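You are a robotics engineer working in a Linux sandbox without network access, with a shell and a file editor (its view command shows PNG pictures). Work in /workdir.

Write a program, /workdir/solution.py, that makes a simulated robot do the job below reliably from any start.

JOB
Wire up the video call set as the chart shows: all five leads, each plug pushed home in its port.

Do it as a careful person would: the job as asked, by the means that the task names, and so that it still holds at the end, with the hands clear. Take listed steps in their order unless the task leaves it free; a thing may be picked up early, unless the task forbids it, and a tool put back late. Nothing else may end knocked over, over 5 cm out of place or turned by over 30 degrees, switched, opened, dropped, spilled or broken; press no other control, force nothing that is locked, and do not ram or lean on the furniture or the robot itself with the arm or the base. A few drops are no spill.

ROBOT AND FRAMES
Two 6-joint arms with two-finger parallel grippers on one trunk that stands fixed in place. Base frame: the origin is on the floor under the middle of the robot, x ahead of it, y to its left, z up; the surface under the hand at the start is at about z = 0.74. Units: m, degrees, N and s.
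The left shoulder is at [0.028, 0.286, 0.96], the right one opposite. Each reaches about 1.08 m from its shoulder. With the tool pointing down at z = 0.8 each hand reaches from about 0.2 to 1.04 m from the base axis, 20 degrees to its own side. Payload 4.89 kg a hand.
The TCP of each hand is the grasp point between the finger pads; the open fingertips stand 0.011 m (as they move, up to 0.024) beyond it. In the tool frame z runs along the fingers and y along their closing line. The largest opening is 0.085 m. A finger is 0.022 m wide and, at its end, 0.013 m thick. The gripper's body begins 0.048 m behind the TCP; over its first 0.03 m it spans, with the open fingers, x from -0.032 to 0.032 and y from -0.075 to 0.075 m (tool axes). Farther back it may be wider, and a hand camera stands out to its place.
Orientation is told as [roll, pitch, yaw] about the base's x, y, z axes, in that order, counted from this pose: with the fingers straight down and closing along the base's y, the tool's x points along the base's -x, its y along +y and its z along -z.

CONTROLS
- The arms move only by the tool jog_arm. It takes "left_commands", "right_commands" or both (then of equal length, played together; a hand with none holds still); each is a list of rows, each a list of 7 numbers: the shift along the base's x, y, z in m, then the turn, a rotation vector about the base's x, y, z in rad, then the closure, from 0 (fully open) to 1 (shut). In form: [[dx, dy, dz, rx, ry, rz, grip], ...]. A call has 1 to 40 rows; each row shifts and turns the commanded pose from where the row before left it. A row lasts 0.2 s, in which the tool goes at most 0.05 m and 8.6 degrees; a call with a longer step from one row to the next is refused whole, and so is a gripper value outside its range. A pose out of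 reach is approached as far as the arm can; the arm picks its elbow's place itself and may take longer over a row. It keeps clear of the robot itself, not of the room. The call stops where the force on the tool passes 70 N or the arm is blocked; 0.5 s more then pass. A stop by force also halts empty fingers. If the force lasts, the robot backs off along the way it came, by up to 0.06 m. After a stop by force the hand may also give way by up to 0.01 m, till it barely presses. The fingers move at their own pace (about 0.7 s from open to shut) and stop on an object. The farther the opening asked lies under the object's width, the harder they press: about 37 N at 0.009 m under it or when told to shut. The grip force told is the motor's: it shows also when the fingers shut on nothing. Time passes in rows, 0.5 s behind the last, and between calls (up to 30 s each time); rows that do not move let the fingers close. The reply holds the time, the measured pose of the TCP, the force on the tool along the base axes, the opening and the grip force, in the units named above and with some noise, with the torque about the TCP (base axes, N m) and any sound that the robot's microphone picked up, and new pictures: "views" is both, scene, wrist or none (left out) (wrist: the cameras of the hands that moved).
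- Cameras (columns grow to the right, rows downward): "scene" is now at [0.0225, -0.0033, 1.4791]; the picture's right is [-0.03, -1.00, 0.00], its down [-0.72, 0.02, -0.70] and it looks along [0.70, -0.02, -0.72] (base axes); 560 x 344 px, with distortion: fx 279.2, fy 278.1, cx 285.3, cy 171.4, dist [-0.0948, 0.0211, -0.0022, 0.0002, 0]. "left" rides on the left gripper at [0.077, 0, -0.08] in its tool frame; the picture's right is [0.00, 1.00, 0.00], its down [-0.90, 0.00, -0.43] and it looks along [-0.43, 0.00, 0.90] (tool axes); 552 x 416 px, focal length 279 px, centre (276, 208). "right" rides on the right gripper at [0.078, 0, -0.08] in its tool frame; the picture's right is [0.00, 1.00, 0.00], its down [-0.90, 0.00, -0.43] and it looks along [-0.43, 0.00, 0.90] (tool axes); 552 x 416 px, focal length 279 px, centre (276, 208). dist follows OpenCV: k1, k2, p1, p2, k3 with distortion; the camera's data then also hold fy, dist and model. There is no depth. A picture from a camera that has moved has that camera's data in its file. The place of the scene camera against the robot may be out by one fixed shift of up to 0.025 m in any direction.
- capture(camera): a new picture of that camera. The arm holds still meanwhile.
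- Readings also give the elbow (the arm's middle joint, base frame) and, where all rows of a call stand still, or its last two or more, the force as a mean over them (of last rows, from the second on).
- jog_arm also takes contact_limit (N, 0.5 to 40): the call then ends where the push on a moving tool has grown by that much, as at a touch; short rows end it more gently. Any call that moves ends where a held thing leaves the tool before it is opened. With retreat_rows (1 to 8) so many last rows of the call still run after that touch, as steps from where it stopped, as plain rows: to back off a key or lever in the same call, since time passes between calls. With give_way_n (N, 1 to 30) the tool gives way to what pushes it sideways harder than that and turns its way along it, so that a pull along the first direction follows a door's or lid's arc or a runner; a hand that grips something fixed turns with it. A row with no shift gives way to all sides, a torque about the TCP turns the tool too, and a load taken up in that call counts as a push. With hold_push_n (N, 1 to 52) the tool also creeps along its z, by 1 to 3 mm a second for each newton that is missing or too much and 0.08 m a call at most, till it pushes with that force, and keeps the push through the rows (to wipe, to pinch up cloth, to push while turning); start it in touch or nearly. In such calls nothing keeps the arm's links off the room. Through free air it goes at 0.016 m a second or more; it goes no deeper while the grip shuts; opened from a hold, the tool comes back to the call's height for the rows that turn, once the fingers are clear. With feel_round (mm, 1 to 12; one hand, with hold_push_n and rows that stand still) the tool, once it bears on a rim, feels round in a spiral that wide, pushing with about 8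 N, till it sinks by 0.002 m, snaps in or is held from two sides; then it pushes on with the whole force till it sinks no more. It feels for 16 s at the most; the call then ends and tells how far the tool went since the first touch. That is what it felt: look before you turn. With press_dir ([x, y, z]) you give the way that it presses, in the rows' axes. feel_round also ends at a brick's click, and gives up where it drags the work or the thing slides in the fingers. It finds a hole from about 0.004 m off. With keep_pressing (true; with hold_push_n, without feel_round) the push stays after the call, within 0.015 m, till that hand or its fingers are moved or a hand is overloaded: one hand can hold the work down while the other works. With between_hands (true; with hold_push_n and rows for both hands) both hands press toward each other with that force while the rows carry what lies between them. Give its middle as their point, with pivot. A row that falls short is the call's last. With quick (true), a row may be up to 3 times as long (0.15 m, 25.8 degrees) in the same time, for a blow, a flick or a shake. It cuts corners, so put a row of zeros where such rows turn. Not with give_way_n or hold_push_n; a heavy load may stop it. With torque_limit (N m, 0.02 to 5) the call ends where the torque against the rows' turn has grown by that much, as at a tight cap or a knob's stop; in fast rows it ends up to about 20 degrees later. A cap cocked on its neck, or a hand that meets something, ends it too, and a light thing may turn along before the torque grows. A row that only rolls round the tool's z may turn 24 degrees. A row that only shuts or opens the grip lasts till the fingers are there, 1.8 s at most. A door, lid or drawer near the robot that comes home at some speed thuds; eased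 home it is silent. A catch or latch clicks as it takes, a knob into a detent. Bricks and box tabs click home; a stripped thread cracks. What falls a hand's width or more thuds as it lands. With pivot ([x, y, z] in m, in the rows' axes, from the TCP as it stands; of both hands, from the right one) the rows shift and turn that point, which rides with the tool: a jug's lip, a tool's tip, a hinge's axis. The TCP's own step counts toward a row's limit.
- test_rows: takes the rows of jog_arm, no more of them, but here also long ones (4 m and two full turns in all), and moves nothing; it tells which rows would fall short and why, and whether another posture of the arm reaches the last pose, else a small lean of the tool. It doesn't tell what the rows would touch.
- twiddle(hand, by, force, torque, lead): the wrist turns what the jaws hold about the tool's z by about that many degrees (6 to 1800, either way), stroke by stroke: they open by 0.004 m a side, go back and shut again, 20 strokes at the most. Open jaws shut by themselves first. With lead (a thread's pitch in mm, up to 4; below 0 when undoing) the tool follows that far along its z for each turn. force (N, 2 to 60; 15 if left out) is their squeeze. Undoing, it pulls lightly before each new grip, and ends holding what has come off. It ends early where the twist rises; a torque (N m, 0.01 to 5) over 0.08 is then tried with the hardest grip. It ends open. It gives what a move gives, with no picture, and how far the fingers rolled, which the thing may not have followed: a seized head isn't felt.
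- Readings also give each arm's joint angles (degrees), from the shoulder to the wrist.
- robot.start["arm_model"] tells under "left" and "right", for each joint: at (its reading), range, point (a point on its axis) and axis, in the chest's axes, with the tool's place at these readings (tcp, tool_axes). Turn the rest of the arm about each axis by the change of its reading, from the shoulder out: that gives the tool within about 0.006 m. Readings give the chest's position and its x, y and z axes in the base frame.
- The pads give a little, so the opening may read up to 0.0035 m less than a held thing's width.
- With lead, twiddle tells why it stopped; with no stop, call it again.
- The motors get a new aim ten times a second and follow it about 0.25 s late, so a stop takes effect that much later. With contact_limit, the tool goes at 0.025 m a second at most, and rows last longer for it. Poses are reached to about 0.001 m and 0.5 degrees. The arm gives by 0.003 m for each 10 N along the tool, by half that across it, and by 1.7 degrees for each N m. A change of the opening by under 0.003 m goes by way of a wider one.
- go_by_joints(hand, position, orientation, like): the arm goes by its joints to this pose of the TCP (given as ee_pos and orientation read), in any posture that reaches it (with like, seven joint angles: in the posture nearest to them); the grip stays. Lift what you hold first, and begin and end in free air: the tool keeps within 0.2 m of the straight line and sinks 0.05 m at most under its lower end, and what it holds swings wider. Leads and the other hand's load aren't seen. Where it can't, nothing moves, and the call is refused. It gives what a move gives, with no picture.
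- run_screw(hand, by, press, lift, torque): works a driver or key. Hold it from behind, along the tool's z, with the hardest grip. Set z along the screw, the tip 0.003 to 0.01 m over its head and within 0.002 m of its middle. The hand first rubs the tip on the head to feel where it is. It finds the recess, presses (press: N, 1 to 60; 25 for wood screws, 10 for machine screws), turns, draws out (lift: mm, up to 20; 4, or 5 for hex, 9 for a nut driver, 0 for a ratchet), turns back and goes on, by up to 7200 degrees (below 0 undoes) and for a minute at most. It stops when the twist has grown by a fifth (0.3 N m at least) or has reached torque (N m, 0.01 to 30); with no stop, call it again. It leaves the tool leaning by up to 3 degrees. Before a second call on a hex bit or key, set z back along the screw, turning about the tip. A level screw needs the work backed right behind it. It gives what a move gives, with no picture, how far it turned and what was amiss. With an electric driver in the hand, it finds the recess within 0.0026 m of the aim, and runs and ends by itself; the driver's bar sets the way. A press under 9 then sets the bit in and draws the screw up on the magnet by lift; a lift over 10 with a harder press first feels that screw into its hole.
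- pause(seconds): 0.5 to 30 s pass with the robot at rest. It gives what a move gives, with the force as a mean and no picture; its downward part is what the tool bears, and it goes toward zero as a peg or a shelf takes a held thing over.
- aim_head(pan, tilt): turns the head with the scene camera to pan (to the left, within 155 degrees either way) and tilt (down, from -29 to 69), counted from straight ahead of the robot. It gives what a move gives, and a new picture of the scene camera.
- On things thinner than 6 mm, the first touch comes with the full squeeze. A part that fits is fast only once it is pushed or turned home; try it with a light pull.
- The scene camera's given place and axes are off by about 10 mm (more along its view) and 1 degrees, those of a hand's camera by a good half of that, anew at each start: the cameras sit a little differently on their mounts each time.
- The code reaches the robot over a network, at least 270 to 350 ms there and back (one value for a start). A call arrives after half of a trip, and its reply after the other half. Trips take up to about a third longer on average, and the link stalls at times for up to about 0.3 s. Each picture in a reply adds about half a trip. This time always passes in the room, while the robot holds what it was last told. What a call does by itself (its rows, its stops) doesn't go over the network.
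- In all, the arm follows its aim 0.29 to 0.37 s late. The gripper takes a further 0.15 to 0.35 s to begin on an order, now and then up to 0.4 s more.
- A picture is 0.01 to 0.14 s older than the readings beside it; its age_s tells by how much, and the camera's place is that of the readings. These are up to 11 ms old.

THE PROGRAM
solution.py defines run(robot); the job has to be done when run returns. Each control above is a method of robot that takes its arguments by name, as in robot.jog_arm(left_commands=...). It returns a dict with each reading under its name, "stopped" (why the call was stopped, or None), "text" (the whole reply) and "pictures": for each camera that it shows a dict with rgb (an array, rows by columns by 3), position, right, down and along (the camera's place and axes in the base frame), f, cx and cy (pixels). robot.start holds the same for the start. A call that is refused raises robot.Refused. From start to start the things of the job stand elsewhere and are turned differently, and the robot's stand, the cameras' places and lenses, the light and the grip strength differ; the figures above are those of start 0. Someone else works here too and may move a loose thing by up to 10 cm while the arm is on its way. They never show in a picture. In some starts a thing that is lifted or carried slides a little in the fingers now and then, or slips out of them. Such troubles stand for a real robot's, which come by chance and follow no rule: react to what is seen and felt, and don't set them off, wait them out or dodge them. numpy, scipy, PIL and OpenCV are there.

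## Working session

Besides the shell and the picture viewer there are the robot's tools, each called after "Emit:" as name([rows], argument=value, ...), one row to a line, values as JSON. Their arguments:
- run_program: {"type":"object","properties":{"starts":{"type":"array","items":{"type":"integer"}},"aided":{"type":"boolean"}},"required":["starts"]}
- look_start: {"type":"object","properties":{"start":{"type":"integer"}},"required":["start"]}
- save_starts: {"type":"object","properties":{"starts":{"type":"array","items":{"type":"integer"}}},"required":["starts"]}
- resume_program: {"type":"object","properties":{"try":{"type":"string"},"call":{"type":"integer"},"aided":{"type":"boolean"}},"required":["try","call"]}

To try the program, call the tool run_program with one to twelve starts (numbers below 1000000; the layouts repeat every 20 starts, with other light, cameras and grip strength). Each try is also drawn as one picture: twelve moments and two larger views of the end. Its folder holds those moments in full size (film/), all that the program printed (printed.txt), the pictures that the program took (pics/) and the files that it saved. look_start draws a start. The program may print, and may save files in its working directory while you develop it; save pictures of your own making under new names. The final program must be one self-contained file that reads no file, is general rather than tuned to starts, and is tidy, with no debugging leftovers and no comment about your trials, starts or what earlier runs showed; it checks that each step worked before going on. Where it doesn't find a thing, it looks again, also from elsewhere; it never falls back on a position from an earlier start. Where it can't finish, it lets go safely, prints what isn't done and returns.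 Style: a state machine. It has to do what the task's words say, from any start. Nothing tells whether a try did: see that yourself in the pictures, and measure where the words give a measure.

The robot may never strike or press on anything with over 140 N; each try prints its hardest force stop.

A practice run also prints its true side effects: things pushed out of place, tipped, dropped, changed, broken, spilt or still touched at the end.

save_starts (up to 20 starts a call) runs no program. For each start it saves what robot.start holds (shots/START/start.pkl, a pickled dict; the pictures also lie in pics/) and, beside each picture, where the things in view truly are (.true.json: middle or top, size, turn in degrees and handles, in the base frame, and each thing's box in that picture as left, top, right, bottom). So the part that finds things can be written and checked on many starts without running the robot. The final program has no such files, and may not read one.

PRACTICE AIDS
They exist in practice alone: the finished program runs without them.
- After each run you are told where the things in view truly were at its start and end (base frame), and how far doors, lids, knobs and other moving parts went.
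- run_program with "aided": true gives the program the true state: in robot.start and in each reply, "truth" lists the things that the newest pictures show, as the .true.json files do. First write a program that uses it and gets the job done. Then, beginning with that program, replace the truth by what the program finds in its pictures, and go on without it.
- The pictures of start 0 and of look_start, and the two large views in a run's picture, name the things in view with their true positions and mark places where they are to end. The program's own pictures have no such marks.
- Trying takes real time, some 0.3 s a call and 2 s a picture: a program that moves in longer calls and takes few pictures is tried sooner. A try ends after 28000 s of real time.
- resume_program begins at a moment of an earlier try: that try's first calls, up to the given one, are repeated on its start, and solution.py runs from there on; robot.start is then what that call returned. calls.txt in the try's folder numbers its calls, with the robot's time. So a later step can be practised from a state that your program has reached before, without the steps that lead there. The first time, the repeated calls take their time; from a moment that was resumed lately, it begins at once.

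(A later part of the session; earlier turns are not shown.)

Emit:
run_program(starts=[4,5,6,7,8,9,10,11], aided=true)

```text
start 4: the program ran to its end; ended at 627 s after 265 calls; force stops 0; side effects: none; picture: runs/016_start4/film.png
truly, at the start (base frame, m): green lead middle [0.597, 0.093, 0.742]; green plug middle [0.689, 0.055, 0.745], turned -89.0 degrees; green plug middle [0.691, -0.005, 0.745], turned -89.0 degrees; red lead middle [0.53, 0.268, 0.742]; red plug middle [0.662, 0.286, 0.745], turned -96.0 degrees; red plug middle [0.656, 0.226, 0.745], turned -96.0 degrees; blue lead middle [0.478, 0.036, 0.742]; blue plug middle [0.61, 0.054, 0.745], turned -95.0 degrees; blue plug middle [0.604, -0.006, 0.745], turned -95.0 degrees; yellow lead middle [0.455, -0.297, 0.742]; yellow plug middle [0.555, -0.207, 0.746], turned -61.0 degrees; yellow plug middle [0.585, -0.259, 0.746], turned -61.0 degrees; white lead middle [0.591, -0.168, 0.742]; white plug middle [0.707, -0.153, 0.746], turned -75.0 degrees; white plug middle [0.723, -0.211, 0.746], turned -75.0 degrees; orange drive middle [0.51, -0.49, 0.748], turned -87.0 degrees
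truly, at the end (base frame, m): green lead middle [0.659, 0.22, 0.76]; green plug middle [0.753, 0.308, 0.77], turned -90.0 degrees; green plug middle [0.753, 0.142, 0.77], turned -90.0 degrees; red lead middle [0.655, 0.213, 0.756]; red plug middle [0.749, 0.226, 0.77], turned -90.0 degrees; red plug middle [0.749, 0.082, 0.77], turned -91.0 degrees; blue lead middle [0.623, -0.023, 0.754]; blue plug middle [0.751, 0.022, 0.77], turned -90.0 degrees; blue plug middle [0.751, -0.058, 0.77], turned -90.0 degrees; yellow lead middle [0.626, -0.198, 0.756]; yellow plug middle [0.753, -0.118, 0.77], turned -90.0 degrees; yellow plug middle [0.754, -0.258, 0.77], turned -90.0 degrees; white lead middle [0.629, -0.224, 0.755]; white plug middle [0.751, -0.178, 0.77], turned -90.0 degrees; white plug middle [0.751, -0.318, 0.77], turned -90.0 degrees; power supply middle [0.57, 0.45, 0.781], turned 0.0 degrees
All five leads are plugged in.

start 5: the program ran to its end; ended at 1287 s after 638 calls; force stops 0; side effects: none; picture: runs/016_start5/film.png
truly, at the start (base frame, m): green lead middle [0.603, 0.125, 0.742]; green plug middle [0.723, 0.184, 0.745], turned -74.0 degrees; green plug middle [0.739, 0.127, 0.745], turned -78.0 degrees; red lead middle [0.576, 0.217, 0.742]; red plug middle [0.674, 0.308, 0.745], turned -57.0 degrees; red plug middle [0.703, 0.255, 0.745], turned -60.0 degrees; blue lead middle [0.653, 0.04, 0.742]; blue plug middle [0.782, 0.072, 0.745], turned -89.0 degrees; blue plug middle [0.783, 0.012, 0.745], turned -89.0 degrees; yellow lead middle [0.534, -0.199, 0.742]; yellow plug middle [0.668, -0.186, 0.746], turned -97.0 degrees; yellow plug middle [0.66, -0.245, 0.746], turned -97.0 degrees; white lead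 middle [0.69, -0.118, 0.742]; white plug middle [0.789, -0.033, 0.746], turned -58.0 degrees; white plug middle [0.821, -0.084, 0.746], turned -58.0 degrees; power supply middle [0.67, 0.5, 0.781], turned 0.0 degrees
truly, at the end (base frame, m): green lead middle [0.726, 0.276, 0.754]; green plug middle [0.853, 0.192, 0.77], turned -90.0 degrees; red lead middle [0.724, 0.201, 0.754]; red plug middle [0.849, 0.276, 0.77], turned -90.0 degrees; red plug middle [0.849, 0.132, 0.77], turned -90.0 degrees; blue lead middle [0.751, -0.029, 0.758]; blue plug middle [0.85, 0.072, 0.77], turned -90.0 degrees; blue plug middle [0.85, -0.008, 0.77], turned -90.0 degrees; yellow lead middle [0.726, -0.145, 0.752]; yellow plug middle [0.853, -0.069, 0.769], turned -89.0 degrees; yellow plug middle [0.853, -0.208, 0.77], turned -90.0 degrees; white lead middle [0.728, -0.176, 0.753]; white plug middle [0.851, -0.128, 0.77], turned -90.0 degrees; white plug middle [0.851, -0.268, 0.77], turned -90.0 degrees; power supply middle [0.67, 0.5, 0.781], turned 0.0 degrees; blue drive middle [0.76, -0.44, 0.748], turned -94.0 degrees
All five leads are plugged in.

start 6: the program ran to its end; ended at 826 s after 376 calls; force stops 3, the hardest at 70 N; side effects: none; picture: runs/016_start6/film.png
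truly, at the start (base frame, m): green lead middle [0.513, 0.1, 0.742]; green plug middle [0.639, 0.051, 0.745], turned -124.0 degrees; green plug middle [0.605, 0.002, 0.745], turned -124.0 degrees; red lead middle [0.539, 0.227, 0.742]; red plug middle [0.671, 0.209, 0.745], turned -111.0 degrees; red plug middle [0.649, 0.153, 0.745], turned -111.0 degrees; blue lead middle [0.53, -0.034, 0.742]; blue plug middle [0.657, -0.075, 0.745], turned -121.0 degrees; blue plug middle [0.626, -0.126, 0.745], turned -121.0 degrees; yellow lead middle [0.546, -0.363, 0.742]; yellow plug middle [0.678, -0.341, 0.746], turned -93.0 degrees; yellow plug middle [0.675, -0.4, 0.746], turned -93.0 degrees; white lead middle [0.468, -0.236, 0.742]; white plug middle [0.598, -0.209, 0.746], turned -91.0 degrees; white plug middle [0.597, -0.269, 0.746], turned -91.0 degrees; power supply middle [0.57, 0.35, 0.781], turned 0.0 degrees
truly, at the end (base frame, m): green lead middle [0.627, 0.118, 0.753]; green plug middle [0.753, 0.042, 0.77], turned -90.0 degrees; red lead middle [0.625, 0.065, 0.754]; red plug middle [0.749, 0.126, 0.77], turned -90.0 degrees; red plug middle [0.749, -0.018, 0.77], turned -90.0 degrees; blue lead middle [0.623, -0.123, 0.754]; blue plug middle [0.751, -0.078, 0.77], turned -90.0 degrees; blue plug middle [0.751, -0.158, 0.77], turned -90.0 degrees; yellow lead middle [0.627, -0.304, 0.753]; yellow plug middle [0.754, -0.218, 0.77], turned -90.0 degrees; yellow plug middle [0.754, -0.358, 0.77], turned -90.0 degrees; white lead middle [0.627, -0.329, 0.754]; white plug middle [0.751, -0.278, 0.77], turned -90.0 degrees; white plug middle [0.751, -0.418, 0.77], turned -90.0 degrees; power supply middle [0.57, 0.35, 0.781], turned 0.0 degrees; blue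 drive middle [0.66, -0.59, 0.748], turned -94.0 degrees
All five leads are plugged in.

start 7: the program ran to its end; ended at 569 s after 241 calls; force stops 1, the hardest at 70 N; side effects: none; picture: runs/016_start7/film.png
truly, at the start (base frame, m): green lead middle [0.565, 0.191, 0.742]; green plug middle [0.695, 0.227, 0.745], turned -87.0 degrees; green plug middle [0.698, 0.167, 0.745], turned -87.0 degrees; red lead middle [0.63, 0.38, 0.742]; red plug middle [0.762, 0.372, 0.745], turned -107.0 degrees; red plug middle [0.745, 0.314, 0.745], turned -107.0 degrees; blue lead middle [0.648, 0.032, 0.742]; blue plug middle [0.773, 0.075, 0.745], turned -84.0 degrees; blue plug middle [0.78, 0.015, 0.745], turned -84.0 degrees; yellow lead middle [0.638, -0.186, 0.742]; yellow plug middle [0.764, -0.234, 0.746], turned -124.0 degrees; yellow plug middle [0.731, -0.284, 0.746], turned -124.0 degrees; white lead middle [0.605, -0.047, 0.742]; white plug middle [0.735, -0.021, 0.746], turned -92.0 degrees; white plug middle [0.733, -0.081, 0.746], turned -92.0 degrees; power supply middle [0.62, 0.5, 0.781], turned 0.0 degrees
truly, at the end (base frame, m): green lead middle [0.676, 0.273, 0.754]; green plug middle [0.803, 0.192, 0.77], turned -90.0 degrees; red lead middle [0.674, 0.21, 0.753]; red plug middle [0.799, 0.276, 0.77], turned -90.0 degrees; red plug middle [0.799, 0.132, 0.77], turned -90.0 degrees; blue lead middle [0.673, 0.027, 0.754]; blue plug middle [0.8, 0.072, 0.77], turned -90.0 degrees; blue plug middle [0.8, -0.008, 0.77], turned -90.0 degrees; yellow lead middle [0.676, -0.146, 0.754]; yellow plug middle [0.804, -0.068, 0.77], turned -90.0 degrees; yellow plug middle [0.803, -0.208, 0.771], turned -90.0 degrees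; white lead middle [0.679, -0.172, 0.753]; white plug middle [0.801, -0.128, 0.77], turned -90.0 degrees; white plug middle [0.801, -0.268, 0.77], turned -90.0 degrees; power supply middle [0.62, 0.5, 0.781], turned 0.0 degrees; blue drive middle [0.71, -0.44, 0.748], turned -94.0 degrees
All five leads are plugged in.

start 8: the program ran to its end; ended at 726 s after 308 calls; force stops 0; side effects: none; picture: runs/016_start8/film.png
truly, at the start (base frame, m): green lead middle [0.563, -0.01, 0.743]; green plug middle [0.667, 0.077, 0.745], turned -63.0 degrees; green plug middle [0.693, 0.022, 0.745], turned -62.0 degrees; red lead middle [0.623, 0.116, 0.742]; red plug middle [0.722, 0.204, 0.745], turned -62.0 degrees; red plug middle [0.75, 0.151, 0.745], turned -62.0 degrees; blue lead middle [0.585, -0.081, 0.743]; blue plug middle [0.714, -0.05, 0.745], turned -87.0 degrees; blue plug middle [0.715, -0.107, 0.745], turned -90.0 degrees; yellow lead middle [0.655, -0.44, 0.742]; yellow plug middle [0.751, -0.345, 0.746], turned -58.0 degrees; yellow plug middle [0.782, -0.396, 0.746], turned -58.0 degrees; white lead middle [0.635, -0.213, 0.742]; white plug middle [0.764, -0.183, 0.746], turned -90.0 degrees; white plug middle [0.764, -0.243, 0.746], turned -90.0 degrees; power supply middle [0.62, 0.4, 0.781], turned 0.0 degrees
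truly, at the end (base frame, m): green lead middle [0.676, 0.179, 0.754]; green plug middle [0.803, 0.258, 0.77], turned -90.0 degrees; green plug middle [0.803, 0.092, 0.77], turned -90.0 degrees; red lead middle [0.674, 0.104, 0.753]; red plug middle [0.799, 0.176, 0.77], turned -90.0 degrees; red plug middle [0.799, 0.032, 0.77], turned -91.0 degrees; blue lead middle [0.673, -0.062, 0.752]; blue plug middle [0.8, -0.028, 0.77], turned -90.0 degrees; blue plug middle [0.8, -0.108, 0.77], turned -90.0 degrees; yellow lead middle [0.676, -0.25, 0.753]; yellow plug middle [0.803, -0.168, 0.77], turned -90.0 degrees; yellow plug middle [0.803, -0.308, 0.77], turned -90.0 degrees; white lead middle [0.676, -0.279, 0.754]; white plug middle [0.8, -0.227, 0.77], turned -93.0 degrees; white plug middle [0.801, -0.368, 0.77], turned -90.0 degrees; power supply middle [0.62, 0.4, 0.781], turned 0.0 degrees
All five leads are plugged in.

start 9: the program ran to its end; ended at 605 s after 262 calls; force stops 0; side effects: none; picture: runs/016_start9/film.png
truly, at the start (base frame, m): green lead middle [0.641, 0.12, 0.742]; green plug middle [0.74, 0.213, 0.745], turned -59.0 degrees; green plug middle [0.769, 0.161, 0.745], turned -60.0 degrees; red lead middle [0.523, 0.271, 0.742]; red plug middle [0.654, 0.29, 0.745], turned -95.0 degrees; red plug middle [0.649, 0.23, 0.745], turned -95.0 degrees; blue lead middle [0.542, 0.041, 0.743]; blue plug middle [0.67, 0.052, 0.745], turned -97.0 degrees; blue plug middle [0.672, 0.006, 0.745], turned -94.0 degrees; yellow lead middle [0.51, -0.201, 0.742]; yellow plug middle [0.629, -0.139, 0.746], turned -75.0 degrees; yellow plug middle [0.645, -0.197, 0.746], turned -75.0 degrees; white lead middle [0.648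, -0.059, 0.742]; white plug middle [0.778, -0.032, 0.746], turned -91.0 degrees; white plug middle [0.776, -0.092, 0.746], turned -91.0 degrees; power supply middle [0.62, 0.45, 0.781], turned 0.0 degrees
truly, at the end (base frame, m): green lead middle [0.677, 0.226, 0.756]; green plug middle [0.803, 0.308, 0.77], turned -91.0 degrees; green plug middle [0.803, 0.142, 0.77], turned -90.0 degrees; red lead middle [0.674, 0.155, 0.754]; red plug middle [0.799, 0.226, 0.77], turned -90.0 degrees; red plug middle [0.799, 0.082, 0.77], turned -90.0 degrees; blue lead middle [0.673, -0.023, 0.753]; blue plug middle [0.8, 0.022, 0.769], turned -90.0 degrees; blue plug middle [0.8, -0.058, 0.77], turned -90.0 degrees; yellow lead middle [0.675, -0.191, 0.754]; yellow plug middle [0.803, -0.118, 0.771], turned -89.0 degrees; yellow plug middle [0.803, -0.258, 0.77], turned -90.0 degrees; white lead middle [0.674, -0.251, 0.754]; white plug middle [0.801, -0.178, 0.77], turned -90.0 degrees; white plug middle [0.801, -0.318, 0.77], turned -90.0 degrees; power supply middle [0.62, 0.45, 0.781], turned 0.0 degrees
All five leads are plugged in.

start 10: the program ran to its end; ended at 612 s after 263 calls; force stops 0; side effects: none; picture: runs/016_start10/film.png
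truly, at the start (base frame, m): green lead middle [0.663, 0.074, 0.742]; green plug middle [0.789, 0.124, 0.745], turned -115.0 degrees; green plug middle [0.764, 0.069, 0.745], turned -115.0 degrees; red lead middle [0.565, 0.132, 0.742]; red plug middle [0.693, 0.165, 0.745], turned -88.0 degrees; red plug middle [0.695, 0.105, 0.745], turned -88.0 degrees; blue lead middle [0.593, -0.128, 0.742]; blue plug middle [0.724, -0.108, 0.745], turned -94.0 degrees; blue plug middle [0.72, -0.167, 0.745], turned -94.0 degrees; yellow lead middle [0.511, -0.382, 0.742]; yellow plug middle [0.626, -0.312, 0.746], turned -72.0 degrees; yellow plug middle [0.645, -0.369, 0.746], turned -72.0 degrees; white lead middle [0.518, -0.277, 0.742]; white plug middle [0.629, -0.205, 0.746], turned -70.0 degrees; white plug middle [0.65, -0.261, 0.746], turned -70.0 degrees; power supply middle [0.62, 0.35, 0.781], turned 0.0 degrees
truly, at the end (base frame, m): green lead middle [0.693, 0.092, 0.754]; green plug middle [0.803, 0.208, 0.77], turned -90.0 degrees; green plug middle [0.803, 0.042, 0.77], turned -90.0 degrees; red lead middle [0.674, 0.052, 0.754]; red plug middle [0.799, 0.126, 0.77], turned -90.0 degrees; red plug middle [0.799, -0.018, 0.77], turned -90.0 degrees; blue lead middle [0.673, -0.113, 0.754]; blue plug middle [0.8, -0.078, 0.77], turned -90.0 degrees; blue plug middle [0.8, -0.158, 0.77], turned -90.0 degrees; yellow lead middle [0.675, -0.285, 0.752]; yellow plug middle [0.803, -0.218, 0.77], turned -90.0 degrees; yellow plug middle [0.803, -0.358, 0.77], turned -90.0 degrees; white lead middle [0.674, -0.352, 0.754]; white plug middle [0.801, -0.278, 0.77], turned -90.0 degrees; white plug middle [0.801, -0.418, 0.77], turned -90.0 degrees; power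 supply middle [0.62, 0.35, 0.781], turned 0.0 degrees
All five leads are plugged in.

start 11: the program ran to its end; ended at 587 s after 250 calls; force stops 0; side effects: none; picture: runs/016_start11/film.png
truly, at the start (base frame, m): green lead middle [0.376, -0.019, 0.761]; green plug middle [0.505, 0.03, 0.745], turned 117.0 degrees; green plug middle [0.491, -0.073, 0.745], turned 39.0 degrees; red lead middle [0.486, 0.203, 0.742]; red plug middle [0.614, 0.166, 0.745], turned -119.0 degrees; red plug middle [0.584, 0.114, 0.745], turned -119.0 degrees; blue lead middle [0.498, -0.176, 0.742]; blue plug middle [0.614, -0.112, 0.745], turned -76.0 degrees; blue plug middle [0.631, -0.17, 0.745], turned -74.0 degrees; yellow lead middle [0.42, -0.407, 0.742]; yellow plug middle [0.553, -0.387, 0.746], turned -94.0 degrees; yellow plug middle [0.548, -0.446, 0.746], turned -94.0 degrees; white lead middle [0.406, -0.102, 0.743]; white plug middle [0.538, -0.098, 0.746], turned -100.0 degrees; white plug middle [0.527, -0.157, 0.747], turned -104.0 degrees; power supply middle [0.47, 0.35, 0.781], turned 0.0 degrees
truly, at the end (base frame, m): green lead middle [0.526, 0.124, 0.757]; green plug middle [0.653, 0.208, 0.77], turned 149.0 degrees; green plug middle [0.653, 0.042, 0.77], turned -90.0 degrees; red lead middle [0.524, 0.055, 0.754]; red plug middle [0.649, 0.126, 0.77], turned -90.0 degrees; red plug middle [0.649, -0.018, 0.77], turned -90.0 degrees; blue lead middle [0.523, -0.113, 0.754]; blue plug middle [0.65, -0.078, 0.77], turned -90.0 degrees; blue plug middle [0.651, -0.158, 0.77], turned -90.0 degrees; yellow lead middle [0.525, -0.29, 0.753]; yellow plug middle [0.654, -0.218, 0.77], turned -90.0 degrees; yellow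 plug middle [0.654, -0.358, 0.77], turned -90.0 degrees; white lead middle [0.524, -0.351, 0.755]; white plug middle [0.651, -0.278, 0.771], turned -90.0 degrees; white plug middle [0.65, -0.418, 0.771], turned -90.0 degrees; power supply middle [0.47, 0.35, 0.781], turned 0.0 degrees
All five leads are plugged in.
```

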